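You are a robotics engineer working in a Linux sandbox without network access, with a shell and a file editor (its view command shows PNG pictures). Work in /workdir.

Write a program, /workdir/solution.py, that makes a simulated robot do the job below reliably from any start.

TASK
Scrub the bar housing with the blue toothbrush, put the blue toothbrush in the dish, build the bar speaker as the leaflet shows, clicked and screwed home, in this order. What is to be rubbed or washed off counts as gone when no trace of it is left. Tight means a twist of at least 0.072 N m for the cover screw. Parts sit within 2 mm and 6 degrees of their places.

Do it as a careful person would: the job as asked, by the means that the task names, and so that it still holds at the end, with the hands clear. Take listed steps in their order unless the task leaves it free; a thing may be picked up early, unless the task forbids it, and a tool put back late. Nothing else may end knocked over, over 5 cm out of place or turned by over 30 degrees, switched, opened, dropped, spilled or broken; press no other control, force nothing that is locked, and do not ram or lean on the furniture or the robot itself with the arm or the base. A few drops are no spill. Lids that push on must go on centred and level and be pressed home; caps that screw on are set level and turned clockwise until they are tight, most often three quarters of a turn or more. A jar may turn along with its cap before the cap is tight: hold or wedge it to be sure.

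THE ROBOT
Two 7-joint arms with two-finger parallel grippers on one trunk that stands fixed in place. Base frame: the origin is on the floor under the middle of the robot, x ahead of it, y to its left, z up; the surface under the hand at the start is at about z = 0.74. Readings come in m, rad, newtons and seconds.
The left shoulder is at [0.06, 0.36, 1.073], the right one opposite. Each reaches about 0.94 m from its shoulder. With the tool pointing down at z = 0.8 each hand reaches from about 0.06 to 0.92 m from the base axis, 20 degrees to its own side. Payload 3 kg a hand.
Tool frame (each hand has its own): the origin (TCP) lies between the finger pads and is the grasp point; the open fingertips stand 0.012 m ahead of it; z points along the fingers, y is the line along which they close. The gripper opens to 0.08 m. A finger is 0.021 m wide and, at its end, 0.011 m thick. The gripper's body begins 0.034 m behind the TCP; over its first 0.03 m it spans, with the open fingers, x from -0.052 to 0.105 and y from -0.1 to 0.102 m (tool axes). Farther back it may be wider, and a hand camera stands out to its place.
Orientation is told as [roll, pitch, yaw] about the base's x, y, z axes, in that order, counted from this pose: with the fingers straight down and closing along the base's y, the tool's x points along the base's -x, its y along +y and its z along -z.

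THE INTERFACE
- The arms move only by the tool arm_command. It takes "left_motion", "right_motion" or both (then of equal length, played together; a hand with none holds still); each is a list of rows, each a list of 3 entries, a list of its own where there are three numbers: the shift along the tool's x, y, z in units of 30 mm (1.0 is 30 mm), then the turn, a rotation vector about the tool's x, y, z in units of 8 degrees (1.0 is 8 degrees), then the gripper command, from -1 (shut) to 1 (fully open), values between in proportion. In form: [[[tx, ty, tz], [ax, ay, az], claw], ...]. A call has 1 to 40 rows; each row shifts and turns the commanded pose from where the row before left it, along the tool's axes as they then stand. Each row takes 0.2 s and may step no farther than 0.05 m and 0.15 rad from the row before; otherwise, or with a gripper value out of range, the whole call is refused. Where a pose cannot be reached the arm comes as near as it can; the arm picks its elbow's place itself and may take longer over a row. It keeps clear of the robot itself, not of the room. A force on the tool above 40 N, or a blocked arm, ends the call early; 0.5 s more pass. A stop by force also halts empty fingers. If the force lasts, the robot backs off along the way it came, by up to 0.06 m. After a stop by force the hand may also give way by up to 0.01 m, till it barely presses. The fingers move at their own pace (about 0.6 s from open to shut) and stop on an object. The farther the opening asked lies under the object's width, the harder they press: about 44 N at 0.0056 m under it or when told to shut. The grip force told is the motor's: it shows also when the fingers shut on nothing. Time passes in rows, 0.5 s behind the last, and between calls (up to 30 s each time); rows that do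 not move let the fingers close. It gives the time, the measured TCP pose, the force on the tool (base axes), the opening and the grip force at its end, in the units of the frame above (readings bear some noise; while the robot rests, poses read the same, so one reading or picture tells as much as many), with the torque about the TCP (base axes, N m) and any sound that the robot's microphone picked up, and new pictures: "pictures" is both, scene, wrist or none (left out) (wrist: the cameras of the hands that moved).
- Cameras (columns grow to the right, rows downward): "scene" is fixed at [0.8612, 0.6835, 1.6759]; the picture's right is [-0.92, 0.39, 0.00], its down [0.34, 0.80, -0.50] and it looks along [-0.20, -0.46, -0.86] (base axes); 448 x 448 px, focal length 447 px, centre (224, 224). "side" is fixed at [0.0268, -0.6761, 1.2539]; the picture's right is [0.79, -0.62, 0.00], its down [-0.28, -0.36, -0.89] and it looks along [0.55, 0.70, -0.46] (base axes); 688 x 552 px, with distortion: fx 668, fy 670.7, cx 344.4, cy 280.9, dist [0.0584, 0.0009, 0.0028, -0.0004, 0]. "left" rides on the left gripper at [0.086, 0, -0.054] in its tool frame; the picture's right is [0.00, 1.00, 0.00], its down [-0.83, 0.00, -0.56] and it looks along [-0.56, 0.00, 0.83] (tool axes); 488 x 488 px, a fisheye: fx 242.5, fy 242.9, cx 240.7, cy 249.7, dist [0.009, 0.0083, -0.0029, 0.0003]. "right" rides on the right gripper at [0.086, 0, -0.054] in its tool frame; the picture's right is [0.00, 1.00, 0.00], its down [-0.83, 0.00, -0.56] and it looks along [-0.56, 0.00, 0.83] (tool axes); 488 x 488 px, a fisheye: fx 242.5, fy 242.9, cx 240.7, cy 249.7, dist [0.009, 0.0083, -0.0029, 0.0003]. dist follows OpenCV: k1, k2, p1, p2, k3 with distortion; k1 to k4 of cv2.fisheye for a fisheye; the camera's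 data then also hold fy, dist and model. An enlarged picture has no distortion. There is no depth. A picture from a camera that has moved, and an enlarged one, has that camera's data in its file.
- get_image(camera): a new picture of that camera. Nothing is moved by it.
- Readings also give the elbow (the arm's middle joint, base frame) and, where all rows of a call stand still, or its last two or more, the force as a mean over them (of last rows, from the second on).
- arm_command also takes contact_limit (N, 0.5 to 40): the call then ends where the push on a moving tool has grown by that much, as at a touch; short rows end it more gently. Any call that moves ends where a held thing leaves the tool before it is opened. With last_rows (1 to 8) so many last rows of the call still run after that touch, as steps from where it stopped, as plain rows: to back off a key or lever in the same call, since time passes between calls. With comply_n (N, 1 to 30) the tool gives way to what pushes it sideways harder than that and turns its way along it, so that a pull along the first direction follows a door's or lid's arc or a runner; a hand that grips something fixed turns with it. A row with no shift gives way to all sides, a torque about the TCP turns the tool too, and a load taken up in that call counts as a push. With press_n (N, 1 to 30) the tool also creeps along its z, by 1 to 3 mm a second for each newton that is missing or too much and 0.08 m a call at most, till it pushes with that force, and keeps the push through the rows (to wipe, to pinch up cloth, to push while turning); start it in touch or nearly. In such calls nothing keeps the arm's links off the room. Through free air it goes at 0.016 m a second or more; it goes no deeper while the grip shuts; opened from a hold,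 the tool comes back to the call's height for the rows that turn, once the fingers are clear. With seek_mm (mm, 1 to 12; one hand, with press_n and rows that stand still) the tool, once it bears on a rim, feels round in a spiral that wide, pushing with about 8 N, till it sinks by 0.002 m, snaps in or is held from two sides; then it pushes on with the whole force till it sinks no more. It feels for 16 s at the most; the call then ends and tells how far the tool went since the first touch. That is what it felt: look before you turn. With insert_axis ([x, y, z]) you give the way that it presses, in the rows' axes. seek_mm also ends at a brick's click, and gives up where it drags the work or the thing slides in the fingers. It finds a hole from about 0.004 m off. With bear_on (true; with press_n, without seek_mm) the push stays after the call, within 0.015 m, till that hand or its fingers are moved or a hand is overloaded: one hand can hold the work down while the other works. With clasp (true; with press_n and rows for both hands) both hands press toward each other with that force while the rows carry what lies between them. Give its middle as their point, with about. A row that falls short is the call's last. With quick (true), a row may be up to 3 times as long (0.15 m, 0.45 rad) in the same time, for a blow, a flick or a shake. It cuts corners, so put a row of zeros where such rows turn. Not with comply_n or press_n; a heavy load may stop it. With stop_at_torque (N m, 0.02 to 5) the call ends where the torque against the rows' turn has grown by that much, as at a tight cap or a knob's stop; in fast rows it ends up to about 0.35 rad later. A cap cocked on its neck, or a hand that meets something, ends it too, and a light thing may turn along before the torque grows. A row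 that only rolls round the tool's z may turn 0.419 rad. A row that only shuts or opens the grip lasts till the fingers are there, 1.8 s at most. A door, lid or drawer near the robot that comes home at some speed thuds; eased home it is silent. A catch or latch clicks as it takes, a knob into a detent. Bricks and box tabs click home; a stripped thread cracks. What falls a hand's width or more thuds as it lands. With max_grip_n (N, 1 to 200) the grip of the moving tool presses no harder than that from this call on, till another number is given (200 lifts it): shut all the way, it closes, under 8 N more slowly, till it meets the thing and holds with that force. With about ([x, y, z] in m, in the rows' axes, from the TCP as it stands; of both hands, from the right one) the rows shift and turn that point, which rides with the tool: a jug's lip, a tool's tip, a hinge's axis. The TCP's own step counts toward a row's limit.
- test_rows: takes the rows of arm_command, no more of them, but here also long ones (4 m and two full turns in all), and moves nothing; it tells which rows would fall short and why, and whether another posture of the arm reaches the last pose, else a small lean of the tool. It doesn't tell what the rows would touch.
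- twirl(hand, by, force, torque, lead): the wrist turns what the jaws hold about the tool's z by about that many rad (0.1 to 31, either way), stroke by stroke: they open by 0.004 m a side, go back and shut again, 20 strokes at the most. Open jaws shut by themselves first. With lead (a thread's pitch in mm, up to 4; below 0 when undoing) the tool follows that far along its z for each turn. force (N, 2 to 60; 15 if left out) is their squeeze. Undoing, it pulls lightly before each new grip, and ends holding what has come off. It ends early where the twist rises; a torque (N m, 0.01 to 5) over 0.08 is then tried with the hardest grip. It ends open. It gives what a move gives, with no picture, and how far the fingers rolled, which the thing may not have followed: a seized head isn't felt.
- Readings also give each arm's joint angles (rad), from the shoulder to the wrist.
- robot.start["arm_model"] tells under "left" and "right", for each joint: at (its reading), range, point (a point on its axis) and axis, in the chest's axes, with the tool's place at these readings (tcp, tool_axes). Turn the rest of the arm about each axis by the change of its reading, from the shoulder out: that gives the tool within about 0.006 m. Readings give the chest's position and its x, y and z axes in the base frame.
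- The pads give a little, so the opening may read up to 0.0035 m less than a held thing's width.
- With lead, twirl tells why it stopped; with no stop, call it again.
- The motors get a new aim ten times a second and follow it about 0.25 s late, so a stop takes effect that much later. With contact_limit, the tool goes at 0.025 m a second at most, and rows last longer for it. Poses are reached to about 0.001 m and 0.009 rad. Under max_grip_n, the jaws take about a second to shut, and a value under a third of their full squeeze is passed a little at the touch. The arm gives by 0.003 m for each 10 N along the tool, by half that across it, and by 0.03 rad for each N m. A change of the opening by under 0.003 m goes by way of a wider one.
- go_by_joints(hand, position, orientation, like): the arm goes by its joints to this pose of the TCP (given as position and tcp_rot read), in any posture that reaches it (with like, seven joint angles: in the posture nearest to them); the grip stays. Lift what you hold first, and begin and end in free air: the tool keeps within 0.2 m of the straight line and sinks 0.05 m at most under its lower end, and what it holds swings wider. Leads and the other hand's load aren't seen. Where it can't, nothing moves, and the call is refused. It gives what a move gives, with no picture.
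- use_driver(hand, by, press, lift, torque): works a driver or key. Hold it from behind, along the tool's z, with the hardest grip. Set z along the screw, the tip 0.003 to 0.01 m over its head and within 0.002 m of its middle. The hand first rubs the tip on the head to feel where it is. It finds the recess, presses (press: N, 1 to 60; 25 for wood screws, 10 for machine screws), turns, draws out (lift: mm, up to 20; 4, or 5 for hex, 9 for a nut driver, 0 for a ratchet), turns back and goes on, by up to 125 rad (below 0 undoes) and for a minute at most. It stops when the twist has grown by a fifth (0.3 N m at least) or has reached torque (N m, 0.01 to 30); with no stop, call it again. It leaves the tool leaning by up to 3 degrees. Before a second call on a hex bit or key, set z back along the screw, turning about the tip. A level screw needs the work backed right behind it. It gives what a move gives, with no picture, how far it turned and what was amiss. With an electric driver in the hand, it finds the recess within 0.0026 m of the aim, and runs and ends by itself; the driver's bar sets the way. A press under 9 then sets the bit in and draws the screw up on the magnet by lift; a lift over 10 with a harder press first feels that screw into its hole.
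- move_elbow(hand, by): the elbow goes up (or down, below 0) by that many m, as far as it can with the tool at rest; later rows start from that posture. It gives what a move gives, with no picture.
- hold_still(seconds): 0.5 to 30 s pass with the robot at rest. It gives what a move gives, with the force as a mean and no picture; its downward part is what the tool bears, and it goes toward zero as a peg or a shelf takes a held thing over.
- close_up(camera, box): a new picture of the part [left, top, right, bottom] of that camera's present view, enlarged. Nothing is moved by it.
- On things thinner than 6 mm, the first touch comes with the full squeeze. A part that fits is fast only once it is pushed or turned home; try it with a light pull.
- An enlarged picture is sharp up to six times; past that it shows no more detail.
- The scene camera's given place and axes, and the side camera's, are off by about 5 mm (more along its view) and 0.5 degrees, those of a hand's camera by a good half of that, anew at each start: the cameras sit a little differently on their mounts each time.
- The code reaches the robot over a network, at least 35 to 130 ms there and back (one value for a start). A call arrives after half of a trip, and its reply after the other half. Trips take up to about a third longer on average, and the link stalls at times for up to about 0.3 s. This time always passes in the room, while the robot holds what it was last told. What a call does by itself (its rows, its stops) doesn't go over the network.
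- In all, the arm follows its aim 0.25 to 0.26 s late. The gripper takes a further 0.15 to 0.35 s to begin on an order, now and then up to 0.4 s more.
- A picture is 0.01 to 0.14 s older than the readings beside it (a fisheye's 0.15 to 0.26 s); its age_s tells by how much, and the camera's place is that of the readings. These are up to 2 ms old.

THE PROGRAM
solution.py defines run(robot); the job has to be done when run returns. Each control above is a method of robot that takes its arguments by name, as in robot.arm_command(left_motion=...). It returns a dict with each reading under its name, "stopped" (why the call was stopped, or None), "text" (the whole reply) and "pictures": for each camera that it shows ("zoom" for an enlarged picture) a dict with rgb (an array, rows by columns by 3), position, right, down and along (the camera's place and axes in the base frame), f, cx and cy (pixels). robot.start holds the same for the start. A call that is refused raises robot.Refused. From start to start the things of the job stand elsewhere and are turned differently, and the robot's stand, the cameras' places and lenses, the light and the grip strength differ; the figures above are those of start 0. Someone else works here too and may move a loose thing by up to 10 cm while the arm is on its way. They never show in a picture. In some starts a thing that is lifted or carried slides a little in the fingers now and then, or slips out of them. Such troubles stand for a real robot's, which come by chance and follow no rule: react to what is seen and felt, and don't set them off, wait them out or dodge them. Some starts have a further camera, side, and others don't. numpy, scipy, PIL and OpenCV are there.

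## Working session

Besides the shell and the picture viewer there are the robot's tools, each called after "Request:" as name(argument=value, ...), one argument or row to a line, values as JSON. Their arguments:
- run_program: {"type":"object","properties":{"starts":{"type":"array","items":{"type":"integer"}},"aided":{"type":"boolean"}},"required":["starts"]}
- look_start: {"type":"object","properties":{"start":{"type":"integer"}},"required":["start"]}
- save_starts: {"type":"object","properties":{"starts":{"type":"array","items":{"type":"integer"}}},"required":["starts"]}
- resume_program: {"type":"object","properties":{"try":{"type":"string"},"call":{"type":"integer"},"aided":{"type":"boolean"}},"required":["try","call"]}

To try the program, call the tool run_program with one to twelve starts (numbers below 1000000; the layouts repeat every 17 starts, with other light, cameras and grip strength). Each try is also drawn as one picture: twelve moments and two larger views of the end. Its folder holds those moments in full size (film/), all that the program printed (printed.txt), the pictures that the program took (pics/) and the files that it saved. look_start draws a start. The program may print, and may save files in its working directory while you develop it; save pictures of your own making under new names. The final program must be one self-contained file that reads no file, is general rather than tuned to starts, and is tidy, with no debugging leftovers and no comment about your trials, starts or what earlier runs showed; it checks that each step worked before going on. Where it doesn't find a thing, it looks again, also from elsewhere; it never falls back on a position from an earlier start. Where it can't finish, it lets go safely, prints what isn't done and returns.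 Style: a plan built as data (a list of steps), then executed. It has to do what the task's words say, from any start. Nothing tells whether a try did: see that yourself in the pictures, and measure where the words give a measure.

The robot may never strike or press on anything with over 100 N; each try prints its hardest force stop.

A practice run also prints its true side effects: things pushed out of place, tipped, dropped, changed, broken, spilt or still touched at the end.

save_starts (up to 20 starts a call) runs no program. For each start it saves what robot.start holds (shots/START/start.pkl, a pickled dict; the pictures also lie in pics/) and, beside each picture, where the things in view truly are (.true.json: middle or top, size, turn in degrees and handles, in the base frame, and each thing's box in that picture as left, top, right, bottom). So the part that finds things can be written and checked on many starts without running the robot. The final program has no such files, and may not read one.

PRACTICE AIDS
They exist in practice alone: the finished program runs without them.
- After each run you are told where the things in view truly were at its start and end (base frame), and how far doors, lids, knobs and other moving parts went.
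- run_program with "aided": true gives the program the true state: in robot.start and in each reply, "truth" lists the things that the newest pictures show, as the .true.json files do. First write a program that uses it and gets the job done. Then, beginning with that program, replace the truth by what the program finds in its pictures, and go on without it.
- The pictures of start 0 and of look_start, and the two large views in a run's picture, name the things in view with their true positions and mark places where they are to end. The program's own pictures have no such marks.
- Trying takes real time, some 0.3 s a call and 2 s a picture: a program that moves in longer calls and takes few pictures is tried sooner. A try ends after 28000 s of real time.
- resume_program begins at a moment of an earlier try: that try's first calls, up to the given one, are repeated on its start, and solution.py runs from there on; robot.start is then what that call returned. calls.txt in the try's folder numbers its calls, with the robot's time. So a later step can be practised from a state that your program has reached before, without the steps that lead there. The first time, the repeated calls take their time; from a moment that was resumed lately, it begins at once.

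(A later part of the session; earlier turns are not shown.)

Request:
run_program(
  starts=[33,36,37,38,44,49,57,65,75,79],
)

```text
start 33: the program ran to its end; ended at 2331 s after 1169 calls; force stops 0; side effects: bar screw1 is still touched; picture: runs/069_start33/film.png
truly, at the start (base frame, m): blue toothbrush middle [0.71, 0.229, 0.758], turned -90.0 degrees; bar housing middle [0.465, 0.07, 0.764], turned -90.0 degrees; bar dish top [0.725, -0.015, 0.744], turned -90.0 degrees; bar cover middle [0.601, 0.067, 0.754], turned -93.0 degrees; driver gasket middle [0.439, 0.462, 0.752], turned -90.0 degrees; bar driver middle [0.609, 0.549, 0.753], turned 141.0 degrees; bass tube middle [0.365, 0.456, 0.755], turned -150.0 degrees; driver gasket middle [0.422, 0.367, 0.752], turned -91.0 degrees; bar driver middle [0.523, 0.357, 0.753], turned 90.0 degrees; bass tube middle [0.588, 0.463, 0.755], turned -162.0 degrees; bar battery middle [0.668, -0.436, 0.749], turned 102.0 degrees; main board middle [0.472, -0.408, 0.747], turned 87.0 degrees; driver clamp middle [0.753, 0.281, 0.751], turned -79.0 degrees; rubber foot middle [0.541, -0.247, 0.747], turned -168.0 degrees; driver clamp middle [0.625, 0.386, 0.751], turned 47.0 degrees; rubber foot middle [0.381, -0.39, 0.747], turned -149.0 degrees
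truly, at the end (base frame, m): blue toothbrush middle [0.718, -0.014, 0.749], turned -90.0 degrees; bar housing middle [0.465, 0.071, 0.764], turned -90.0 degrees; bar dish top [0.725, -0.015, 0.744], turned -90.0 degrees; bar cover middle [0.464, 0.071, 0.785], turned -90.0 degrees; driver gasket middle [0.465, 0.189, 0.755], turned -123.0 degrees; bar driver middle [0.465, 0.189, 0.771], turned 86.0 degrees; bass tube middle [0.464, -0.11, 0.768], turned 151.0 degrees; driver gasket middle [0.465, -0.047, 0.755], turned -120.0 degrees; bar driver middle [0.464, -0.046, 0.771], turned -90.0 degrees; bass tube middle [0.465, 0.252, 0.768], turned 177.0 degrees; bar battery middle [0.465, 0.127, 0.762], turned 90.0 degrees; main board middle [0.465, 0.071, 0.773], turned -90.0 degrees; driver clamp middle [0.465, -0.047, 0.782], turned -90.0 degrees; rubber foot middle [0.464, -0.11, 0.801], turned -165.0 degrees; driver clamp middle [0.464, 0.189, 0.782], turned 90.0 degrees; rubber foot middle [0.464, 0.252, 0.801], turned -89.0 degrees
FAILED at 22 fit the screw
calls 1169 sim 2330.6 real 4085

start 36: the program ran to its end; ended at 3262 s after 1331 calls; force stops 0; side effects: bar driver0 is still touched; picture: runs/069_start36/film.png
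truly, at the start (base frame, m): blue toothbrush middle [0.81, 0.129, 0.758], turned -90.0 degrees; bar housing middle [0.565, -0.03, 0.764], turned -90.0 degrees; bar dish top [0.825, -0.115, 0.744], turned -90.0 degrees; bar cover middle [0.697, -0.032, 0.754], turned -94.0 degrees; driver gasket middle [0.53, 0.361, 0.752], turned -90.0 degrees; bar driver middle [0.625, 0.407, 0.753], turned 110.0 degrees; bass tube middle [0.741, 0.275, 0.755], turned 152.0 degrees; driver gasket middle [0.531, 0.272, 0.752], turned -82.0 degrees; bar driver middle [0.656, 0.304, 0.753], turned -62.0 degrees; bass tube middle [0.726, 0.392, 0.755], turned 98.0 degrees; bar battery middle [0.602, -0.383, 0.749], turned -131.0 degrees; main board middle [0.518, -0.284, 0.756], turned 107.0 degrees; driver clamp middle [0.697, 0.217, 0.751], turned -29.0 degrees; rubber foot middle [0.609, -0.477, 0.747], turned -50.0 degrees; driver clamp middle [0.905, 0.289, 0.751], turned -32.0 degrees; rubber foot middle [0.567, -0.564, 0.747], turned 35.0 degrees
truly, at the end (base frame, m): blue toothbrush middle [0.835, -0.101, 0.753], turned -90.0 degrees; bar housing middle [0.566, -0.029, 0.764], turned -90.0 degrees; bar dish top [0.825, -0.115, 0.744], turned -90.0 degrees; bar cover middle [0.697, -0.032, 0.754], turned -94.0 degrees; driver gasket middle [0.566, 0.09, 0.755], turned -51.0 degrees; bar driver middle [0.566, 0.091, 0.776], turned -1.0 degrees; bass tube middle [0.741, 0.275, 0.755], turned 152.0 degrees; driver gasket middle [0.566, 0.09, 0.76], turned 33.0 degrees; bar driver middle [0.656, 0.304, 0.753], turned -62.0 degrees; bass tube middle [0.726, 0.392, 0.755], turned 98.0 degrees; bar battery middle [0.565, 0.027, 0.762], turned -90.0 degrees; main board middle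 [0.566, -0.028, 0.773], turned -90.0 degrees; driver clamp middle [0.697, 0.217, 0.751], turned -29.0 degrees; rubber foot middle [0.609, -0.477, 0.747], turned -50.0 degrees; driver clamp middle [0.905, 0.289, 0.751], turned -32.0 degrees; rubber foot middle [0.567, -0.564, 0.747], turned 35.0 degrees
FAILED at 5 fit the gasket
FAILED at 6 fit the gasket
time cap at 8
calls 1331 sim 3261.9 real 5443

start 37: the program ran to its end; ended at 2270 s after 1115 calls; force stops 3, the hardest at 40 N; side effects: none; picture: runs/069_start37/film.png
truly, at the start (base frame, m): blue toothbrush middle [0.81, 0.129, 0.758], turned -90.0 degrees; bar housing middle [0.565, -0.03, 0.764], turned -90.0 degrees; bar dish top [0.825, -0.115, 0.744], turned -90.0 degrees; bar cover middle [0.691, -0.046, 0.754], turned -90.0 degrees; driver gasket middle [0.538, 0.366, 0.752], turned -90.0 degrees; bar driver middle [0.642, 0.359, 0.753], turned -9.0 degrees; bass tube middle [0.639, 0.459, 0.755], turned -14.0 degrees; driver gasket middle [0.53, 0.269, 0.752], turned -90.0 degrees; bar driver middle [0.611, 0.248, 0.753], turned 72.0 degrees; bass tube middle [0.684, 0.47, 0.755], turned -6.0 degrees; bar battery middle [0.876, -0.42, 0.749], turned 92.0 degrees; main board middle [0.523, -0.488, 0.747], turned -89.0 degrees; driver clamp middle [0.863, 0.378, 0.751], turned -112.0 degrees; rubber foot middle [0.634, -0.384, 0.747], turned -83.0 degrees; driver clamp middle [0.79, 0.297, 0.751], turned -76.0 degrees; rubber foot middle [0.583, -0.287, 0.747], turned -111.0 degrees
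truly, at the end (base frame, m): blue toothbrush middle [0.808, -0.1, 0.749], turned -88.0 degrees; bar housing middle [0.564, -0.029, 0.764], turned -90.0 degrees; bar dish top [0.825, -0.115, 0.744], turned -90.0 degrees; bar cover middle [0.564, -0.029, 0.785], turned -90.0 degrees; driver gasket middle [0.564, 0.089, 0.755], turned -120.0 degrees; bar driver middle [0.564, 0.089, 0.771], turned -89.0 degrees; bass tube middle [0.563, -0.21, 0.768], turned -75.0 degrees; driver gasket middle [0.563, -0.146, 0.755], turned -121.0 degrees; bar driver middle [0.563, -0.146, 0.771], turned -89.0 degrees; bass tube middle [0.564, 0.152, 0.768], turned -51.0 degrees; bar battery middle [0.564, 0.027, 0.762], turned 90.0 degrees; main board middle [0.564, -0.029, 0.773], turned -90.0 degrees; driver clamp middle [0.564, 0.089, 0.782], turned -90.0 degrees; rubber foot middle [0.563, -0.21, 0.801], turned -69.0 degrees; driver clamp middle [0.564, -0.147, 0.782], turned -90.0 degrees; rubber foot middle [0.564, 0.152, 0.801], turned -67.0 degrees
FAILED at 6 fit the gasket
calls 1115 sim 2270.1 real 4019

start 38: the program ran to its end; ended at 1888 s after 930 calls; force stops 2, the hardest at 40 N; side effects: none; picture: runs/069_start38/film.png
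truly, at the start (base frame, m): blue toothbrush middle [0.66, 0.179, 0.758], turned -90.0 degrees; bar housing middle [0.415, 0.02, 0.764], turned -90.0 degrees; bar dish top [0.675, -0.065, 0.744], turned -90.0 degrees; bar cover middle [0.552, 0.0, 0.754], turned -95.0 degrees; driver gasket middle [0.371, 0.409, 0.752], turned -91.0 degrees; bar driver middle [0.524, 0.425, 0.753], turned -135.0 degrees; bass tube middle [0.515, 0.532, 0.755], turned 80.0 degrees; driver gasket middle [0.385, 0.32, 0.752], turned -90.0 degrees; bar driver middle [0.472, 0.3, 0.753], turned -32.0 degrees; bass tube middle [0.688, 0.445, 0.755], turned 155.0 degrees; bar battery middle [0.457, -0.395, 0.749], turned -61.0 degrees; main board middle [0.483, -0.308, 0.754], turned -61.0 degrees; driver clamp middle [0.658, 0.345, 0.751], turned 49.0 degrees; rubber foot middle [0.448, -0.472, 0.747], turned -130.0 degrees; driver clamp middle [0.554, 0.273, 0.751], turned -101.0 degrees; rubber foot middle [0.333, -0.229, 0.747], turned 106.0 degrees
truly, at the end (base frame, m): blue toothbrush middle [0.678, -0.064, 0.749], turned -90.0 degrees; bar housing middle [0.414, 0.018, 0.764], turned -90.0 degrees; bar dish top [0.675, -0.065, 0.744], turned -90.0 degrees; bar cover middle [0.413, 0.019, 0.785], turned -90.0 degrees; driver gasket middle [0.414, 0.136, 0.755], turned -104.0 degrees; bar driver middle [0.414, 0.136, 0.771], turned -89.0 degrees; bass tube middle [0.414, 0.2, 0.768], turned 17.0 degrees; driver gasket middle [0.413, -0.1, 0.755], turned -121.0 degrees; bar driver middle [0.413, -0.099, 0.771], turned -91.0 degrees; bass tube middle [0.414, -0.163, 0.768], turned 94.0 degrees; bar battery middle [0.414, 0.075, 0.762], turned 90.0 degrees; main board middle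 [0.414, 0.019, 0.773], turned -90.0 degrees; driver clamp middle [0.414, 0.136, 0.782], turned 90.0 degrees; rubber foot middle [0.413, -0.162, 0.801], turned -85.0 degrees; driver clamp middle [0.414, -0.1, 0.782], turned -90.0 degrees; rubber foot middle [0.414, 0.2, 0.801], turned 136.0 degrees
calls 930 sim 1888.2 real 3447

start 44: the program ran to its end; ended at 2104 s after 1022 calls; force stops 5, the hardest at 40 N; side effects: none; picture: runs/069_start44/film.png
truly, at the start (base frame, m): blue toothbrush middle [0.66, 0.229, 0.758], turned -90.0 degrees; bar housing middle [0.415, 0.07, 0.764], turned -90.0 degrees; bar dish top [0.675, -0.015, 0.744], turned -90.0 degrees; bar cover middle [0.555, 0.067, 0.754], turned -93.0 degrees; driver gasket middle [0.386, 0.457, 0.752], turned -99.0 degrees; bar driver middle [0.435, 0.559, 0.753], turned 51.0 degrees; bass tube middle [0.468, 0.36, 0.755], turned -136.0 degrees; driver gasket middle [0.38, 0.369, 0.752], turned -90.0 degrees; bar driver middle [0.53, 0.512, 0.753], turned -76.0 degrees; bass tube middle [0.507, 0.304, 0.755], turned 30.0 degrees; bar battery middle [0.371, -0.4, 0.749], turned -104.0 degrees; main board middle [0.505, -0.193, 0.758], turned -72.0 degrees; driver clamp middle [0.572, 0.352, 0.751], turned -120.0 degrees; rubber foot middle [0.407, -0.185, 0.747], turned -103.0 degrees; driver clamp middle [0.653, 0.419, 0.751], turned 76.0 degrees; rubber foot middle [0.435, -0.253, 0.747], turned -37.0 degrees
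truly, at the end (base frame, m): blue toothbrush middle [0.665, -0.016, 0.749], turned -90.0 degrees; bar housing middle [0.414, 0.069, 0.764], turned -90.0 degrees; bar dish top [0.674, -0.015, 0.744], turned -90.0 degrees; bar cover middle [0.414, 0.068, 0.785], turned -90.0 degrees; driver gasket middle [0.415, 0.186, 0.755], turned -96.0 degrees; bar driver middle [0.415, 0.186, 0.771], turned -90.0 degrees; bass tube middle [0.415, 0.249, 0.768], turned 178.0 degrees; driver gasket middle [0.414, -0.05, 0.755], turned -135.0 degrees; bar driver middle [0.413, -0.05, 0.771], turned -93.0 degrees; bass tube middle [0.413, -0.112, 0.768], turned -15.0 degrees; bar battery middle [0.414, 0.124, 0.762], turned -90.0 degrees; main board middle [0.414, 0.068, 0.773], turned -90.0 degrees; driver clamp middle [0.414, -0.049, 0.782], turned -90.0 degrees; rubber foot middle [0.414, 0.249, 0.801], turned -44.0 degrees; driver clamp middle [0.414, 0.187, 0.782], turned 89.0 degrees; rubber foot middle [0.413, -0.113, 0.801], turned -25.0 degrees
calls 1022 sim 2103.6 real 3761

start 49: the program ran to its end; ended at 2632 s after 1239 calls; force stops 4, the hardest at 40 N; side effects: none; picture: runs/069_start49/film.png
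truly, at the start (base frame, m): blue toothbrush middle [0.81, 0.129, 0.758], turned -90.0 degrees; bar housing middle [0.565, -0.03, 0.764], turned -90.0 degrees; bar dish top [0.825, -0.115, 0.744], turned -90.0 degrees; bar cover middle [0.704, 0.014, 0.754], turned -92.0 degrees; driver gasket middle [0.529, 0.362, 0.752], turned -79.0 degrees; bar driver middle [0.933, 0.277, 0.753], turned 49.0 degrees; bass tube middle [0.81, 0.305, 0.755], turned -141.0 degrees; driver gasket middle [0.53, 0.269, 0.752], turned -90.0 degrees; bar driver middle [0.638, 0.3, 0.753], turned -37.0 degrees; bass tube middle [0.751, 0.451, 0.755], turned -138.0 degrees; bar battery middle [0.465, -0.114, 0.749], turned 176.0 degrees; main board middle [0.705, -0.307, 0.755], turned 95.0 degrees; driver clamp middle [0.68, 0.441, 0.751], turned -102.0 degrees; rubber foot middle [0.549, -0.532, 0.747], turned 1.0 degrees; driver clamp middle [0.891, 0.378, 0.751], turned -162.0 degrees; rubber foot middle [0.49, -0.3, 0.747], turned 170.0 degrees
truly, at the end (base frame, m): blue toothbrush middle [0.809, -0.1, 0.749], turned -90.0 degrees; bar housing middle [0.564, -0.031, 0.764], turned -90.0 degrees; bar dish top [0.825, -0.115, 0.744], turned -90.0 degrees; bar cover middle [0.564, -0.031, 0.785], turned -90.0 degrees; driver gasket middle [0.566, 0.087, 0.755], turned -109.0 degrees; bar driver middle [0.563, -0.149, 0.771], turned -92.0 degrees; bass tube middle [0.563, -0.212, 0.768], turned 170.0 degrees; driver gasket middle [0.563, -0.149, 0.755], turned -121.0 degrees; bar driver middle [0.566, 0.087, 0.771], turned -90.0 degrees; bass tube middle [0.566, 0.15, 0.768], turned 175.0 degrees; bar battery middle [0.565, 0.025, 0.762], turned -91.0 degrees; main board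 middle [0.708, -0.307, 0.755], turned 94.0 degrees; driver clamp middle [0.565, 0.087, 0.782], turned -90.0 degrees; rubber foot middle [0.563, -0.212, 0.801], turned 29.0 degrees; driver clamp middle [0.564, -0.149, 0.782], turned 90.0 degrees; rubber foot middle [0.566, 0.15, 0.801], turned -146.0 degrees
FAILED at 7 fit the main board
calls 1239 sim 2631.6 real 4348

start 57: the program ran to its end; ended at 1114 s after 592 calls; force stops 0; side effects: none; picture: runs/069_start57/film.png
truly, at the start (base frame, m): blue toothbrush middle [0.66, 0.229, 0.758], turned -90.0 degrees; bar housing middle [0.415, 0.07, 0.764], turned -90.0 degrees; bar dish top [0.675, -0.015, 0.744], turned -90.0 degrees; bar cover middle [0.548, 0.06, 0.754], turned -86.0 degrees; driver gasket middle [0.383, 0.466, 0.752], turned -88.0 degrees; bar driver middle [0.771, 0.37, 0.753], turned 33.0 degrees; bass tube middle [0.655, 0.531, 0.755], turned -2.0 degrees; driver gasket middle [0.38, 0.369, 0.752], turned -90.0 degrees; bar driver middle [0.579, 0.519, 0.753], turned -99.0 degrees; bass tube middle [0.476, 0.498, 0.755], turned 105.0 degrees; bar battery middle [0.446, -0.41, 0.749], turned -110.0 degrees; main board middle [0.42, -0.282, 0.747], turned 140.0 degrees; driver clamp middle [0.546, 0.399, 0.751], turned 80.0 degrees; rubber foot middle [0.567, -0.303, 0.747], turned -57.0 degrees; driver clamp middle [0.621, 0.443, 0.751], turned -22.0 degrees; rubber foot middle [0.351, -0.363, 0.747], turned -53.0 degrees
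truly, at the end (base frame, m): blue toothbrush middle [0.667, -0.016, 0.749], turned -90.0 degrees; bar housing middle [0.414, 0.07, 0.764], turned -90.0 degrees; bar dish top [0.675, -0.015, 0.744], turned -90.0 degrees; bar cover middle [0.548, 0.06, 0.754], turned -86.0 degrees; driver gasket middle [0.413, 0.188, 0.755], turned -118.0 degrees; bar driver middle [0.414, -0.047, 0.771], turned -90.0 degrees; bass tube middle [0.655, 0.531, 0.755], turned -2.0 degrees; driver gasket middle [0.415, -0.048, 0.755], turned -135.0 degrees; bar driver middle [0.413, 0.188, 0.771], turned -90.0 degrees; bass tube middle [0.476, 0.498, 0.755], turned 105.0 degrees; bar battery middle [0.413, 0.126, 0.762], turned -90.0 degrees; main board middle [0.413, 0.07, 0.773], turned -90.0 degrees; driver clamp middle [0.546, 0.399, 0.751], turned 80.0 degrees; rubber foot middle [0.567, -0.303, 0.747], turned -57.0 degrees; driver clamp middle [0.621, 0.443, 0.751], turned -22.0 degrees; rubber foot middle [0.351, -0.363, 0.747], turned -53.0 degrees
FAILED at 10 fit the blue plug
FAILED at 11 fit the clamp
FAILED at 12 fit the clamp
FAILED at 13 fit the bass tube
FAILED at 14 fit the bass tube
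FAILED at 15 measure the housing
FAILED at 16 fit the cover
FAILED at 17 fit the rubber foot
FAILED at 18 fit the rubber foot
FAILED at 19 fit the screw
FAILED at 20 fit the screw
FAILED at 21 fit the screw
FAILED at 22 fit the screw
FAILED at 23 tighten a cover screw
FAILED at 24 tighten a cover screw
calls 592 sim 1114.4 real 2072

start 65: the program ran to its end; ended at 964 s after 523 calls; force stops 0; side effects: none; picture: runs/069_start65/film.png
truly, at the start (base frame, m): blue toothbrush middle [0.81, 0.129, 0.758], turned -90.0 degrees; bar housing middle [0.565, -0.03, 0.764], turned -90.0 degrees; bar dish top [0.825, -0.115, 0.744], turned -90.0 degrees; bar cover middle [0.701, -0.004, 0.754], turned -94.0 degrees; driver gasket middle [0.53, 0.361, 0.752], turned -90.0 degrees; bar driver middle [0.677, 0.423, 0.753], turned -138.0 degrees; bass tube middle [0.84, 0.311, 0.755], turned 23.0 degrees; driver gasket middle [0.533, 0.271, 0.752], turned -92.0 degrees; bar driver middle [0.861, 0.397, 0.753], turned -109.0 degrees; bass tube middle [0.586, 0.21, 0.755], turned 83.0 degrees; bar battery middle [0.57, -0.578, 0.749], turned -105.0 degrees; main board middle [0.558, -0.498, 0.747], turned -76.0 degrees; driver clamp middle [0.669, 0.301, 0.751], turned -39.0 degrees; rubber foot middle [0.574, -0.394, 0.747], turned 78.0 degrees; driver clamp middle [0.565, 0.441, 0.751], turned -179.0 degrees; rubber foot middle [0.48, -0.318, 0.747], turned -157.0 degrees
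truly, at the end (base frame, m): blue toothbrush middle [0.838, -0.105, 0.753], turned -91.0 degrees; bar housing middle [0.564, -0.032, 0.764], turned -90.0 degrees; bar dish top [0.825, -0.115, 0.744], turned -90.0 degrees; bar cover middle [0.701, -0.004, 0.754], turned -94.0 degrees; driver gasket middle [0.564, 0.087, 0.755], turned -120.0 degrees; bar driver middle [0.564, 0.086, 0.771], turned -90.0 degrees; bass tube middle [0.84, 0.311, 0.755], turned 23.0 degrees; driver gasket middle [0.564, -0.149, 0.755], turned -122.0 degrees; bar driver middle [0.563, -0.15, 0.771], turned -90.0 degrees; bass tube middle [0.586, 0.21, 0.755], turned 83.0 degrees; bar battery middle [0.563, 0.025, 0.762], turned -91.0 degrees; main board middle [0.564, -0.031, 0.773], turned -90.0 degrees; driver clamp middle [0.669, 0.301, 0.751], turned -39.0 degrees; rubber foot middle [0.574, -0.394, 0.747], turned 78.0 degrees; driver clamp middle [0.565, 0.441, 0.751], turned -179.0 degrees; rubber foot middle [0.48, -0.318, 0.747], turned -157.0 degrees
solution.py:2147: UserWarning: Gimbal lock detected. Setting third angle to zero since it is not possible to uniquely determine all angles.
  if after: after(r,*a,**k)
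FAILED at 10 fit the blue plug
FAILED at 11 fit the clamp
FAILED at 12 fit the clamp
FAILED at 13 fit the bass tube
FAILED at 14 fit the bass tube
FAILED at 15 measure the housing
FAILED at 16 fit the cover
FAILED at 17 fit the rubber foot
FAILED at 18 fit the rubber foot
FAILED at 19 fit the screw
FAILED at 20 fit the screw
FAILED at 21 fit the screw
FAILED at 22 fit the screw
FAILED at 23 tighten a cover screw
FAILED at 24 tighten a cover screw
calls 523 sim 964.3 real 1861

start 75: the program ran to its end; ended at 1638 s after 808 calls; force stops 3, the hardest at 40 N; side effects: none; picture: runs/069_start75/film.png
truly, at the start (base frame, m): blue toothbrush middle [0.76, 0.229, 0.758], turned -90.0 degrees; bar housing middle [0.515, 0.07, 0.764], turned -90.0 degrees; bar dish top [0.775, -0.015, 0.744], turned -90.0 degrees; bar cover middle [0.651, 0.091, 0.754], turned -94.0 degrees; driver gasket middle [0.48, 0.461, 0.752], turned -90.0 degrees; bar driver middle [0.822, 0.53, 0.753], turned 33.0 degrees; bass tube middle [0.735, 0.482, 0.755], turned 8.0 degrees; driver gasket middle [0.488, 0.364, 0.752], turned -89.0 degrees; bar driver middle [0.694, 0.356, 0.753], turned -67.0 degrees; bass tube middle [0.698, 0.54, 0.755], turned 71.0 degrees; bar battery middle [0.553, -0.205, 0.749], turned 102.0 degrees; main board middle [0.558, -0.424, 0.747], turned -94.0 degrees; driver clamp middle [0.616, 0.493, 0.751], turned 78.0 degrees; rubber foot middle [0.477, -0.416, 0.747], turned 14.0 degrees; driver clamp middle [0.512, 0.546, 0.751], turned -47.0 degrees; rubber foot middle [0.52, -0.327, 0.747], turned 52.0 degrees
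truly, at the end (base frame, m): blue toothbrush middle [0.756, -0.015, 0.749], turned -90.0 degrees; bar housing middle [0.514, 0.068, 0.764], turned -90.0 degrees; bar dish top [0.775, -0.015, 0.744], turned -90.0 degrees; bar cover middle [0.514, 0.068, 0.785], turned -90.0 degrees; driver gasket middle [0.514, 0.187, 0.755], turned -119.0 degrees; bar driver middle [0.514, 0.186, 0.771], turned -91.0 degrees; bass tube middle [0.514, -0.112, 0.768], turned -51.0 degrees; driver gasket middle [0.513, -0.049, 0.755], turned -104.0 degrees; bar driver middle [0.513, -0.049, 0.771], turned -91.0 degrees; bass tube middle [0.514, 0.249, 0.768], turned 11.0 degrees; bar battery middle [0.514, 0.124, 0.762], turned 89.0 degrees; main board middle [0.514, 0.069, 0.773], turned -90.0 degrees; driver clamp middle [0.514, -0.05, 0.782], turned 90.0 degrees; rubber foot middle [0.514, 0.249, 0.801], turned 75.0 degrees; driver clamp middle [0.514, 0.186, 0.782], turned -90.0 degrees; rubber foot middle [0.513, -0.113, 0.801], turned 83.0 degrees
calls 808 sim 1637.9 real 3131

start 79: the program ran to its end; ended at 2586 s after 1237 calls; force stops 2, the hardest at 40 N; side effects: none; picture: runs/069_start79/film.png
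truly, at the start (base frame, m): blue toothbrush middle [0.86, 0.179, 0.758], turned -90.0 degrees; bar housing middle [0.615, 0.02, 0.764], turned -90.0 degrees; bar dish top [0.875, -0.065, 0.744], turned -90.0 degrees; bar cover middle [0.749, 0.002, 0.754], turned -88.0 degrees; driver gasket middle [0.579, 0.411, 0.752], turned -86.0 degrees; bar driver middle [0.829, 0.343, 0.753], turned -18.0 degrees; bass tube middle [0.767, 0.447, 0.755], turned 117.0 degrees; driver gasket middle [0.578, 0.317, 0.752], turned -97.0 degrees; bar driver middle [0.7, 0.373, 0.753], turned 128.0 degrees; bass tube middle [0.906, 0.464, 0.755], turned -124.0 degrees; bar battery middle [0.642, -0.25, 0.749], turned -163.0 degrees; main board middle [0.556, -0.268, 0.755], turned 15.0 degrees; driver clamp middle [0.821, 0.491, 0.751], turned -101.0 degrees; rubber foot middle [0.537, -0.462, 0.747], turned 95.0 degrees; driver clamp middle [0.663, 0.489, 0.751], turned 52.0 degrees; rubber foot middle [0.653, -0.442, 0.747], turned 40.0 degrees
truly, at the end (base frame, m): blue toothbrush middle [0.873, -0.054, 0.751], turned -92.0 degrees; bar housing middle [0.614, 0.02, 0.764], turned -90.0 degrees; bar dish top [0.875, -0.065, 0.744], turned -90.0 degrees; bar cover middle [0.614, 0.02, 0.785], turned -90.0 degrees; driver gasket middle [0.615, 0.138, 0.755], turned -118.0 degrees; bar driver middle [0.613, -0.098, 0.771], turned -91.0 degrees; bass tube middle [0.613, -0.161, 0.768], turned 74.0 degrees; driver gasket middle [0.613, -0.098, 0.755], turned -129.0 degrees; bar driver middle [0.616, 0.137, 0.771], turned 89.0 degrees; bass tube middle [0.615, 0.2, 0.768], turned 161.0 degrees; bar battery middle [0.615, 0.076, 0.762], turned -90.0 degrees; main board middle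 [0.615, 0.02, 0.773], turned -91.0 degrees; driver clamp middle [0.615, 0.138, 0.782], turned -90.0 degrees; rubber foot middle [0.615, 0.201, 0.801], turned 154.0 degrees; driver clamp middle [0.614, -0.098, 0.782], turned -90.0 degrees; rubber foot middle [0.613, -0.161, 0.801], turned 70.0 degrees
FAILED at 3 put the toothbrush in the dish
FAILED at 11 fit the clamp
calls 1237 sim 2585.9 real 4584
```

```bash
cd /workdir/runs; for s in 33 36 37 38 44 49 57 65 75 79; do echo "== $s"; grep "STEP\|SETBACK\|UNFIT\|Error" 069_start$s/log.txt | awk '/STEP/{h=$0;p=0;next}{if(!p){print h;p=1}; print}' | cut -c1-130 | head -42; done
```

```text
== 33
 142  377 1043 STEP 4 fit the battery
 194  518 1223 SETBACK the battery does not go home
 352  787 1616 STEP 9 fit the driver
 365  810 1648 SETBACK the driver slipped out of the fingers
 378  836 1687 SETBACK the driver is no longer where it was seen
 434  963 1925 SETBACK the driver does not sit in its place
 666 1364 2503 STEP 17 fit the rubber foot
 698 1421 2618 SETBACK the rubber foot does not sit in its place
 727 1469 2695 STEP 18 fit the rubber foot
 766 1531 2819 SETBACK the rubber foot does not sit in its place
 883 1722 3110 STEP 22 fit the screw
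1069 2112 3782 SETBACK the right arm did not get through: out of reach
1090 2157 3847 SETBACK the right arm did not get through: out of reach
1111 2207 3912 SETBACK the right arm did not get through: out of reach
1114 2216 3925 SETBACK the screw slipped out of the fingers
1132 2258 3977 SETBACK the right arm did not get through: out of reach
1154 2312 4054 SETBACK the right arm did not get through: out of reach
1155 2317 4061 SETBACK the right arm did not get through: out of reach
1156 2318 4064 SETBACK the right arm did not get through: out of reach
1157 2319 4065 SETBACK the right arm did not get through: out of reach
1158 2320 4068 SETBACK the right arm did not get through: out of reach
1159 2321 4069 SETBACK the right arm did not get through: out of reach
1160 2323 4072 SETBACK the right arm did not get through: out of reach
1161 2324 4074 SETBACK the right arm did not get through: out of reach
1162 2324 4075 SETBACK the right arm did not get through: out of reach
1163 2325 4076 SETBACK the right arm did not get through: out of reach
1164 2326 4078 SETBACK the right arm did not get through: out of reach
1165 2327 4079 SETBACK the right arm did not get through: out of reach
1166 2328 4080 SETBACK the right arm did not get through: out of reach
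1167 2329 4082 SETBACK the right arm did not get through: out of reach
1168 2330 4084 SETBACK the right arm did not get through: out of reach
1169 2331 4085 SETBACK the right arm did not get through: out of reach
== 36
 171  434 1125 STEP 5 fit the gasket
 206  490 1194 SETBACK the gasket does not sit in its place
 238  572 1309 UNFIT
 282  643 1403 SETBACK the gasket does not sit in its place
 295  665 1432 SETBACK the fingers missed the gasket
 310  712 1493 SETBACK a finger met something beside the gasket
 355  837 1709 UNFIT
 388  913 1801 SETBACK the gasket is not to be seen
 406  953 1856 SETBACK the fingers missed the gasket
 442 1047 1999 UNFIT
 475 1109 2065 SETBACK the gasket is not to be seen
 511 1200 2189 UNFIT
 546 1276 2273 SETBACK the gasket is not to be seen
 546 1276 2273 STEP 6 fit the gasket
 581 1359 2396 UNFIT
 615 1435 2478 SETBACK the gasket is not to be seen
 651 1528 2601 UNFIT
 686 1604 2688 SETBACK the gasket is not to be seen
 722 1706 2837 UNFIT
 756 1771 2913 SETBACK the gasket is not to be seen
 793 1861 3025 UNFIT
 828 1935 3106 SETBACK the gasket is not to be seen
 865 2028 3213 UNFIT
 898 2104 3294 SETBACK the gasket is not to be seen
 933 2185 3389 UNFIT
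 965 2254 3460 SETBACK the gasket is not to be seen
1000 2332 3562 UNFIT
1033 2394 3634 SETBACK the gasket is not to be seen
1033 2394 3634 STEP 7 fit the main board
1081 2515 3856 SETBACK the main board does not go home
1115 2576 3932 STEP 8 fit the driver
1166 2746 4298 SETBACK the driver does not go home
1223 2922 4712 SETBACK the driver does not go home
1278 3099 5081 SETBACK the driver does not go home
== 37
 287  704 1596 STEP 6 fit the gasket
 321  759 1673 SETBACK the gasket does not sit in its place
 332  783 1706 SETBACK the fingers missed the gasket
 366  854 1806 UNFIT
 399  920 1891 SETBACK the gasket is not to be seen
 414  946 1927 SETBACK the fingers missed the gasket
 426  972 1953 SETBACK a finger met something beside the gasket
 444 1003 1999 SETBACK the right arm did not get through: stopped in row 6 (right hand): the force on the tool passed its limit at
 458 1024 2031 SETBACK the fingers missed the gasket
 491 1094 2123 UNFIT
 527 1173 2210 SETBACK the gasket is not to be seen
== 38
 142  371 1031 STEP 4 fit the battery
 155  396 1060 SETBACK the battery slipped out of the fingers
== 44
 144  391 1077 STEP 4 fit the battery
 157  418 1109 SETBACK the battery slipped out of the fingers
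 193  478 1192 STEP 5 fit the gasket
 236  546 1275 SETBACK the gasket does not go home
 307  660 1422 STEP 7 fit the main board
 310  673 1433 SETBACK the right arm did not get through: stopped in row 17 (right hand): the force on the tool passed its limit a
 379  811 1641 STEP 8 fit the driver
 427  969 1953 SETBACK the driver does not go home
 465 1034 2035 STEP 9 fit the driver
 478 1060 2061 SETBACK the driver slipped out of the fingers
== 49
 231  533 1252 STEP 7 fit the main board
 265  604 1353 UNFIT
 298  678 1444 SETBACK the main board is not to be seen
 391  863 1741 UNFIT
 424  938 1837 SETBACK the main board is not to be seen
 457 1009 1933 UNFIT
 490 1074 2008 SETBACK the main board is not to be seen
 523 1159 2128 UNFIT
 559 1234 2215 SETBACK the main board is not to be seen
 593 1336 2361 UNFIT
 626 1413 2456 SETBACK the main board is not to be seen
 658 1480 2544 UNFIT
 691 1550 2627 SETBACK the main board is not to be seen
== 57
 241  530 1249 STEP 7 fit the main board
 250  551 1271 SETBACK the main board is no longer where it was seen
 349  721 1526 STEP 10 fit the blue plug
 364  770 1602 SETBACK a finger met something beside the blue plug
 382  814 1666 SETBACK a finger met something beside the blue plug
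 396  854 1720 SETBACK a finger met something beside the blue plug
 442  949 1859 SETBACK a finger met something beside the blue plug
 447  969 1890 SETBACK the right arm did not get through: out of reach
 450  975 1904 SETBACK the right arm did not get through: out of reach
 453  982 1915 SETBACK the right arm did not get through: out of reach
 456  988 1924 SETBACK the right arm did not get through: out of reach
 456  988 1924 STEP 11 fit the clamp
 459  991 1928 SETBACK the right arm did not get through: out of reach
 462  994 1931 SETBACK the right arm did not get through: out of reach
 465  996 1934 SETBACK the right arm did not get through: out of reach
 468  999 1937 SETBACK the right arm did not get through: out of reach
 471 1002 1940 SETBACK the right arm did not get through: out of reach
 474 1004 1944 SETBACK the right arm did not get through: out of reach
 477 1007 1947 SETBACK the right arm did not get through: out of reach
 480 1010 1950 SETBACK the right arm did not get through: out of reach
 480 1010 1950 STEP 12 fit the clamp
 483 1013 1953 SETBACK the right arm did not get through: out of reach
 486 1015 1956 SETBACK the right arm did not get through: out of reach
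 489 1018 1960 SETBACK the right arm did not get through: out of reach
 492 1021 1963 SETBACK the right arm did not get through: out of reach
 495 1023 1965 SETBACK the right arm did not get through: out of reach
 498 1026 1969 SETBACK the right arm did not get through: out of reach
 501 1029 1972 SETBACK the right arm did not get through: out of reach
 504 1032 1975 SETBACK the right arm did not get through: out of reach
 504 1032 1975 STEP 13 fit the bass tube
 507 1034 1978 SETBACK the right arm did not get through: out of reach
 510 1037 1981 SETBACK the right arm did not get through: out of reach
 513 1040 1984 SETBACK the right arm did not get through: out of reach
 516 1042 1987 SETBACK the right arm did not get through: out of reach
 519 1045 1990 SETBACK the right arm did not get through: out of reach
 522 1048 1993 SETBACK the right arm did not get through: out of reach
 525 1050 1996 SETBACK the right arm did not get through: out of reach
 528 1053 1999 SETBACK the right arm did not get through: out of reach
 528 1053 1999 STEP 14 fit the bass tube
 531 1056 2002 SETBACK the right arm did not get through: out of reach
 534 1058 2006 SETBACK the right arm did not get through: out of reach
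 537 1061 2010 SETBACK the right arm did not get through: out of reach
== 65
 316  688 1463 STEP 10 fit the blue plug
 324  709 1500 SETBACK the blue plug is no longer where it was seen
 380  821 1690 SETBACK the right arm did not get through: out of reach
 384  828 1700 SETBACK the right arm did not get through: out of reach
 385  829 1703 SETBACK the right arm did not get through: out of reach
 386  830 1705 SETBACK the right arm did not get through: out of reach
 387  832 1707 SETBACK the right arm did not get through: out of reach
 388  833 1708 SETBACK the right arm did not get through: out of reach
 389  834 1710 SETBACK the right arm did not get through: out of reach
 389  834 1710 STEP 11 fit the clamp
 390  836 1713 SETBACK the right arm did not get through: out of reach
 391  837 1715 SETBACK the right arm did not get through: out of reach
 392  839 1717 SETBACK the right arm did not get through: out of reach
 393  840 1718 SETBACK the right arm did not get through: out of reach
 394  841 1720 SETBACK the right arm did not get through: out of reach
 397  844 1723 SETBACK the right arm did not get through: out of reach
 400  847 1726 SETBACK the right arm did not get through: out of reach
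 403  850 1730 SETBACK the right arm did not get through: out of reach
 403  850 1730 STEP 12 fit the clamp
 406  852 1734 SETBACK the right arm did not get through: out of reach
 409  855 1737 SETBACK the right arm did not get through: out of reach
 412  858 1740 SETBACK the right arm did not get through: out of reach
 415  861 1743 SETBACK the right arm did not get through: out of reach
 418  864 1746 SETBACK the right arm did not get through: out of reach
 421  867 1750 SETBACK the right arm did not get through: out of reach
 424  870 1753 SETBACK the right arm did not get through: out of reach
 427  872 1756 SETBACK the right arm did not get through: out of reach
 427  872 1756 STEP 13 fit the bass tube
 430  875 1759 SETBACK the right arm did not get through: out of reach
 433  878 1762 SETBACK the right arm did not get through: out of reach
 436  881 1765 SETBACK the right arm did not get through: out of reach
 439  884 1769 SETBACK the right arm did not get through: out of reach
 442  887 1772 SETBACK the right arm did not get through: out of reach
 445  890 1775 SETBACK the right arm did not get through: out of reach
 448  893 1779 SETBACK the right arm did not get through: out of reach
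 451  896 1782 SETBACK the right arm did not get through: out of reach
 451  896 1782 STEP 14 fit the bass tube
 454  898 1786 SETBACK the right arm did not get through: out of reach
 457  901 1789 SETBACK the right arm did not get through: out of reach
 460  904 1792 SETBACK the right arm did not get through: out of reach
 463  907 1796 SETBACK the right arm did not get through: out of reach
 466  910 1800 SETBACK the right arm did not get through: out of reach
== 75
 665 1300 2449 STEP 22 fit the screw
 677 1326 2477 SETBACK a finger met something beside the screw
== 79
 128  346 1030 STEP 3 put the toothbrush in the dish
 144  385 1078 SETBACK the toothbrush is not in the dish
 156  402 1111 SETBACK neither hand can take the toothbrush as it has fallen
 170  436 1151 SETBACK neither hand can take the toothbrush as it has fallen
 184  477 1193 SETBACK neither hand can take the toothbrush as it has fallen
 199  515 1234 SETBACK neither hand can take the toothbrush as it has fallen
 215  559 1279 SETBACK neither hand can take the toothbrush as it has fallen
 229  601 1327 SETBACK neither hand can take the toothbrush as it has fallen
 244  642 1373 SETBACK neither hand can take the toothbrush as it has fallen
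 633 1399 2639 STEP 11 fit the clamp
 666 1449 2703 SETBACK the clamp does not sit in its place
 677 1464 2722 SETBACK the fingers missed the clamp
 700 1503 2775 SETBACK the left hand met something on its way down
 721 1542 2821 SETBACK the left hand met something on its way down
 741 1582 2866 SETBACK the left hand met something on its way down
 762 1616 2907 SETBACK the left hand met something on its way down
 785 1653 2951 SETBACK the left hand met something on its way down
 806 1694 2995 SETBACK the left hand met something on its way down
```

```bash
cd /workdir/runs; show(){ awk -v a=$2 -v b=$3 '$1>=a && $1<=b' 069_start$1/log.txt | grep -v "hol r\|hol l\|pic v" | cut -c1-${4:-250}; }; echo == 65; show 65 362 386 330; echo == 57; show 57 436 451 330; echo == 33; show 33 1060 1070 330; show 33 1147 1156 330
```

```text
== 65
 362  791 1638    . arm r 1 [ 571.6 -592.3   15.6] [ -0.5 -27.6  59.8] F [ 0.3 -0.1  0.4] o20.7 q-66,44,35 
 364  794 1642    . arm r 3 [ 571.  -591.7  113.2] [ -0.4 -27.6  59.7] F [ 0.4  0.4 -0.8] o20.7 q-72,30,43 
 365  796 1644    . go_ r 0 [ 571.4 -592.1  113.2] [ -0.1 -27.6  59.6] F [-0.1 -0.3  1.4] o20.7 q-42,24,12 
 366  802 1655    . arm r 31 [565.1 -39.7  78.8] [  -0.1   61.7 -179.2] F [-0.1  0.6 -0.5] o20.7 q108,83,-63 
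 367  804 1658    . arm r 4 conta=6 [566.1 -40.6  63.5] [   0.    61.7 -179.6] F [-0.7  0.3 -0.3] o20.7 q108,85,-62 
 369  806 1663   fit blue plug [574.9 -40.3  39.8  -0.    0.9   0.3] d [-0.7  0.3 -0.8  0.1  0.5 -0.2] e0.79 c0.60 o1.00 n702  v073
 369  806 1663   fit main board [563.3 -31.3  25.9   0.1   0.4   0.3] d [-0.4  0.6 -0.  -0.   0.  -0.1] e0.69 c0.47 o1.00 n1010  v073
 370  807 1666    . arm r 2 [565.3 -40.2  63.3] [   0.4   62.2 -179.3] F [ 0.   0.  -0.3] o20.7 q108,86,-62 
 371  808 1668    . arm r 2 conta=3 [565.4 -39.2  61.2] [   0.3   62.2 -179.3] F [ 0.1 -0.4  0.3] o20.7 q108,86,-62 
 372  810 1672    . arm r 6 conta=3 [565.5 -39.   57.1] [   0.4   62.2 -179.3] F [ 0.2  0.2 -0.1] o20.7 q108,87,-62 TOUCH
 373  812 1677    . arm r 8 press=12 [565.4 -39.8  52.2] [   0.3   62.6 -179.4] F [-0.6  1.5 13. ] o20.7 q109,89,-62  heard: snap
 375  814 1682    . arm r 1 [565.5 -40.   52.3] [   0.3   62.6 -179.4] F [0.5 0.3 0.3] o20.7 q109,89,-62 
 376  815 1684    . arm r 1 [565.5 -40.   52.3] [  -0.1   62.2 -179.8] F [0.1 0.1 0.3] o23.9 q108,88,-62 
 377  816 1685    . arm r 2 [565.5 -40.6 103.4] [  -0.1   62.  -179.7] F [ 0.3  0.7 -0.2] o23.9 q109,80,-64 
 378  817 1687    . arm r 1 [565.8 -39.8 106.9] [  -0.1   62.1 -179.8] F [-0.1 -0.5  1.2] o23.9 q109,80,-64 
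 379  818 1688    . go_ r 0 [565.4 -39.5 106.9] [   0.    62.2 -179.7] F [ 0.2  0.1 -0.3] o23.9 q109,79,-65 
 380  821 1690    . arm r 14 [563.1 -42.9 114.5] [   4.7   22.6 -170.4] F [0.5 0.5 0.5] o23.9 q48,42,-11  right hand out of reach, approached as far as the arm can: row 8 (row 8: joint 5, 6 at its end (1 is at the shoulder); short by 0.002 m and 0.105 rad)
 380  821 1690 SETBACK the right arm did not get through: out of reach
 381  825 1694    . arm r 17 [544.5 -50.  101.6] [-10.6  11.8 157.3] F [0.  0.7 0. ] o23.9 q31,40,6 
 384  828 1700    . arm r 6 [543.  -48.1 100.8] [-10.7  12.3 156.3] F [-0.4 -0.1  0.2] o23.9 q33,40,5  right hand out of reach, approached as far as the arm can: row 1 (row 1: joint 5, 6 at its end (1 is at the shoulder); short by 0.01 m and 0.105 rad)
 384  828 1700 SETBACK the right arm did not get through: out of reach
 385  829 1703    . arm r 26 [543.9 -49.7 100.3] [-12.6  10.3 144.6] F [0.4 0.3 0.5] o23.9 q33,40,4  right hand out of reach, approached as far as the arm can: row 2 (row 2: joint 5, 6 at its end (1 is at the shoulder); short by 0.003 m and 0.07 rad)
 385  829 1703 SETBACK the right arm did not get through: out of reach
 386  830 1705    . arm r 16 [546.8 -48.7 100.5] [-14.4   7.  132.8] F [-0.9 -0.3 -0.3] o23.9 q32,41,5  right hand out of reach, approached as far as the arm can: row 2 (row 2: joint 5, 6 at its end (1 is at the shoulder); short by 0.004 m and 0.07 rad)
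 386  830 1705 SETBACK the right arm did not get through: out of reach
== 57
 436  938 1845    . arm r 1 [ 405.2 -439.9  148.9] [  0.   24.2 119.8] F [-0.9  0.3  0.2] o30.0 q3,-13,-19 
 437  942 1848    . arm r 15 [331.3   0.   53.9] [   1.    -0.5 -167.7] F [ 0.5  0.1 -0.8] o30.0 q39,19,12 
 439  944 1854   fit blue plug [ 335.9   -9.4    6.1 -143.1   88.1  -38.5] d [ 0.4 -0.6 -0.1 -0.4 -1.4  2.2] e0.48 c0.88 o0.90 n1827  v077 v083
 440  946 1856    . arm r 1 [329.1  -0.3  44.6] [   1.5    1.1 -165.4] F [0.3 0.  0.1] o30.0 q42,20,9 
 441  949 1858    . arm r 7 conta=4 [330.1   0.7  16. ] [   1.5    1.1 -165.5] F [ 0.1 -0.2  0.5] o30.0 q44,25,6 TOUCH
 442  949 1859    . arm r 1 [329.6   0.1  45.8] [   1.4    1.1 -165.6] F [-0.1  0.3 -0.1] o30.0 q41,20,10 
 442  949 1859 SETBACK a finger met something beside the blue plug
 443  953 1862    . arm r 12 [292.  -39.6  90.2] [  -0.1   23.8 -135. ] F [ 0.1 -0.8  0.2] o30.0 q111,23,-64 
 444  955 1864    . go_ r 0 [292.6 -39.3  90.9] [   0.    23.9 -135. ] F [ 0.  -0.3 -0.1] o30.0 q76,12,-18 
 446  956 1876   search blue plug | [335.6  -9.5   6.1 165.8  89.3 -91.9] e0.77 c0.97 q0.68 | [330.9   2.1  12.3   0.1   0.  102.4] e0.40 c0.76 q0.23 v084
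 446  956 1878   grasp blue plug right none
 446  956 1881   grasp blue plug left none
 447  969 1890    . arm r 17 [ 309.8 -118.2  100.6] [   0.    23.7 -132.6] F [-0.6  0.1  0.7] o30.0 q98,12,-64  right hand out of reach, approached as far as the arm can: row 3 (row 3: the arm would meet the robot's body; short by 0.013 m and 0.0 rad)
 447  969 1890 SETBACK the right arm did not get through: out of reach
 447  969 1894   grasp blue plug right none
 447  969 1897   grasp blue plug left none
 448  974 1902    . arm r 1 [ 309.9 -118.2  100.6] [   0.    23.7 -132.6] F [-0.6 -0.8  0.9] o30.0 q98,12,-64 
 450  975 1904    . arm r 23 [ 310.4 -118.9  100.6] [   0.    23.7 -132. ] F [ 0.3 -0.5  0. ] o30.0 q98,12,-63  right hand out of reach, approached as far as the arm can: row 1 (row 1: the arm would meet the robot's body; short by 0.018 m and 0.122 rad)
 450  975 1904 SETBACK the right arm did not get through: out of reach
 450  975 1907   grasp blue plug right none
 450  975 1909   grasp blue plug left none
 451  980 1913    . arm r 1 [ 310.4 -118.9  100.7] [   0.    23.7 -132.1] F [ 0.  -0.3 -1. ] o30.0 q98,12,-63 
== 33
1060 2088 3748   search screw | [ 482.8 -480.4    2.4   78.4    0.   -11.7] e0.63 c0.70 q0.41 v189
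1060 2088 3749   grasp screw right [ 0.   8.8 17.9 -0.  75.  90. ] open 19 cost 14.5
1061 2093 3753    . arm r 1 [ 538.6 -488.5   89.9] [ 0.  23.8 -0.2] F [-0.3  0.4  0.3] o18.9 q-6,26,-7 
1062 2096 3756    . arm r 11 [ 480.5 -495.3   54.6] [ 0.  -3.4 78.3] F [-0.2  0.5 -0.2] o18.9 q-30,18,11 
1064 2097 3760   fit screw [ 483.  -480.4    3.3   77.8   -0.   -12.3] d [ 0.2 -0.   0.9 -0.5  0.1 -0.6] e0.63 c0.60 o0.88 n1276  v189 v190
1065 2099 3761    . arm r 1 [ 478.4 -495.5   45.8] [-0.3 -3.1 77.7] F [ 1.1 -0.3 -0.4] o18.9 q-29,19,10 
1066 2101 3763    . arm r 7 conta=4 [ 480.4 -495.8   15.4] [-0.3 -3.1 77.7] F [0.  0.3 0.2] o18.9 q-28,25,8 
1067 2102 3765    . arm r 1 [ 480.1 -495.8   15. ] [-0.3 -3.1 77.7] F [ 0.4 -1.   1. ] o8.1 q-28,25,8 
1069 2112 3782    . arm r 37 [ 431.8 -194.8  106.5] [  53.9   27.3 -107.6] F [0.2 0.8 0.2] o8.1 q138,82,-61  right hand out of reach, approached as far as the arm can: row 29 (row 29: the arm would meet the robot's body; short by 0.005 m and 0.052 rad)
1069 2112 3782 SETBACK the right arm did not get through: out of reach
1070 2118 3792    . arm r 26 [ 477.6 -496.9   52.6] [-0.5 -3.6 77. ] F [-0.6 -0.5  0.7] o8.1 q68,82,-78 
1148 2293 4027   fit screw [ 507.5 -476.1    3.    76.8   -0.1  -66.6] d [ 0.4 -0.5  0.6 -0.7  1.5 -0.7] e0.65 c0.60 o0.90 n1276  v197 v198
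1149 2295 4029    . arm r 1 [ 492.7 -482.9   45.4] [-0.2 -1.9 23.2] F [-0.1  1.   0. ] o19.2 q-5,20,-8 
1150 2297 4030    . arm r 6 conta=4 [ 493.  -482.2   15.5] [-0.2 -1.8 23.2] F [-0.5 -0.6 -0.6] o19.2 q-8,25,-5 
1151 2298 4032    . arm r 1 [ 493.  -482.3   15.4] [-0.2 -1.8 23.2] F [-0.1  0.4 -0.6] o8.1 q-8,25,-5 
1153 2310 4051    . arm r 40 [ 440.6 -215.9  101.4] [  49.5   24.8 -109.5] F [ 0.   0.2 -0.2] o8.1 q130,74,-64 
1154 2312 4054    . arm r 16 [ 436.6 -191.4  100.3] [  49.5   37.1 -117. ] F [-1.3  0.1  0.2] o8.1 q136,83,-61  right hand out of reach, approached as far as the arm can: row 4 (row 4: the arm would meet the robot's body; short by 0.004 m and 0.035 rad)
1154 2312 4054 SETBACK the right arm did not get through: out of reach
1155 2317 4061    . arm r 27 [ 478.9 -419.7   65. ] [-13.1  -5.9  69.2] F [-0.5 -0.6 -0.4] o8.1 q-22,25,17  right hand out of reach, approached as far as the arm can: row 21 (row 21: joint 5, 7 at its end (1 is at the shoulder); short by 0.008 m and 0.122 ra
1155 2317 4061 SETBACK the right arm did not get through: out of reach
1156 2318 4064    . arm r 33 [ 479.  -418.9   65. ] [-13.4  -6.3  69.4] F [-0.2  0.1  0.4] o8.1 q-23,25,17  right hand out of reach, approached as far as the arm can: row 1 (row 1: joint 5, 7 at its end (1 is at the shoulder); short by 0.01 m and 0.14 rad)
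1156 2318 4064 SETBACK the right arm did not get through: out of reach
```

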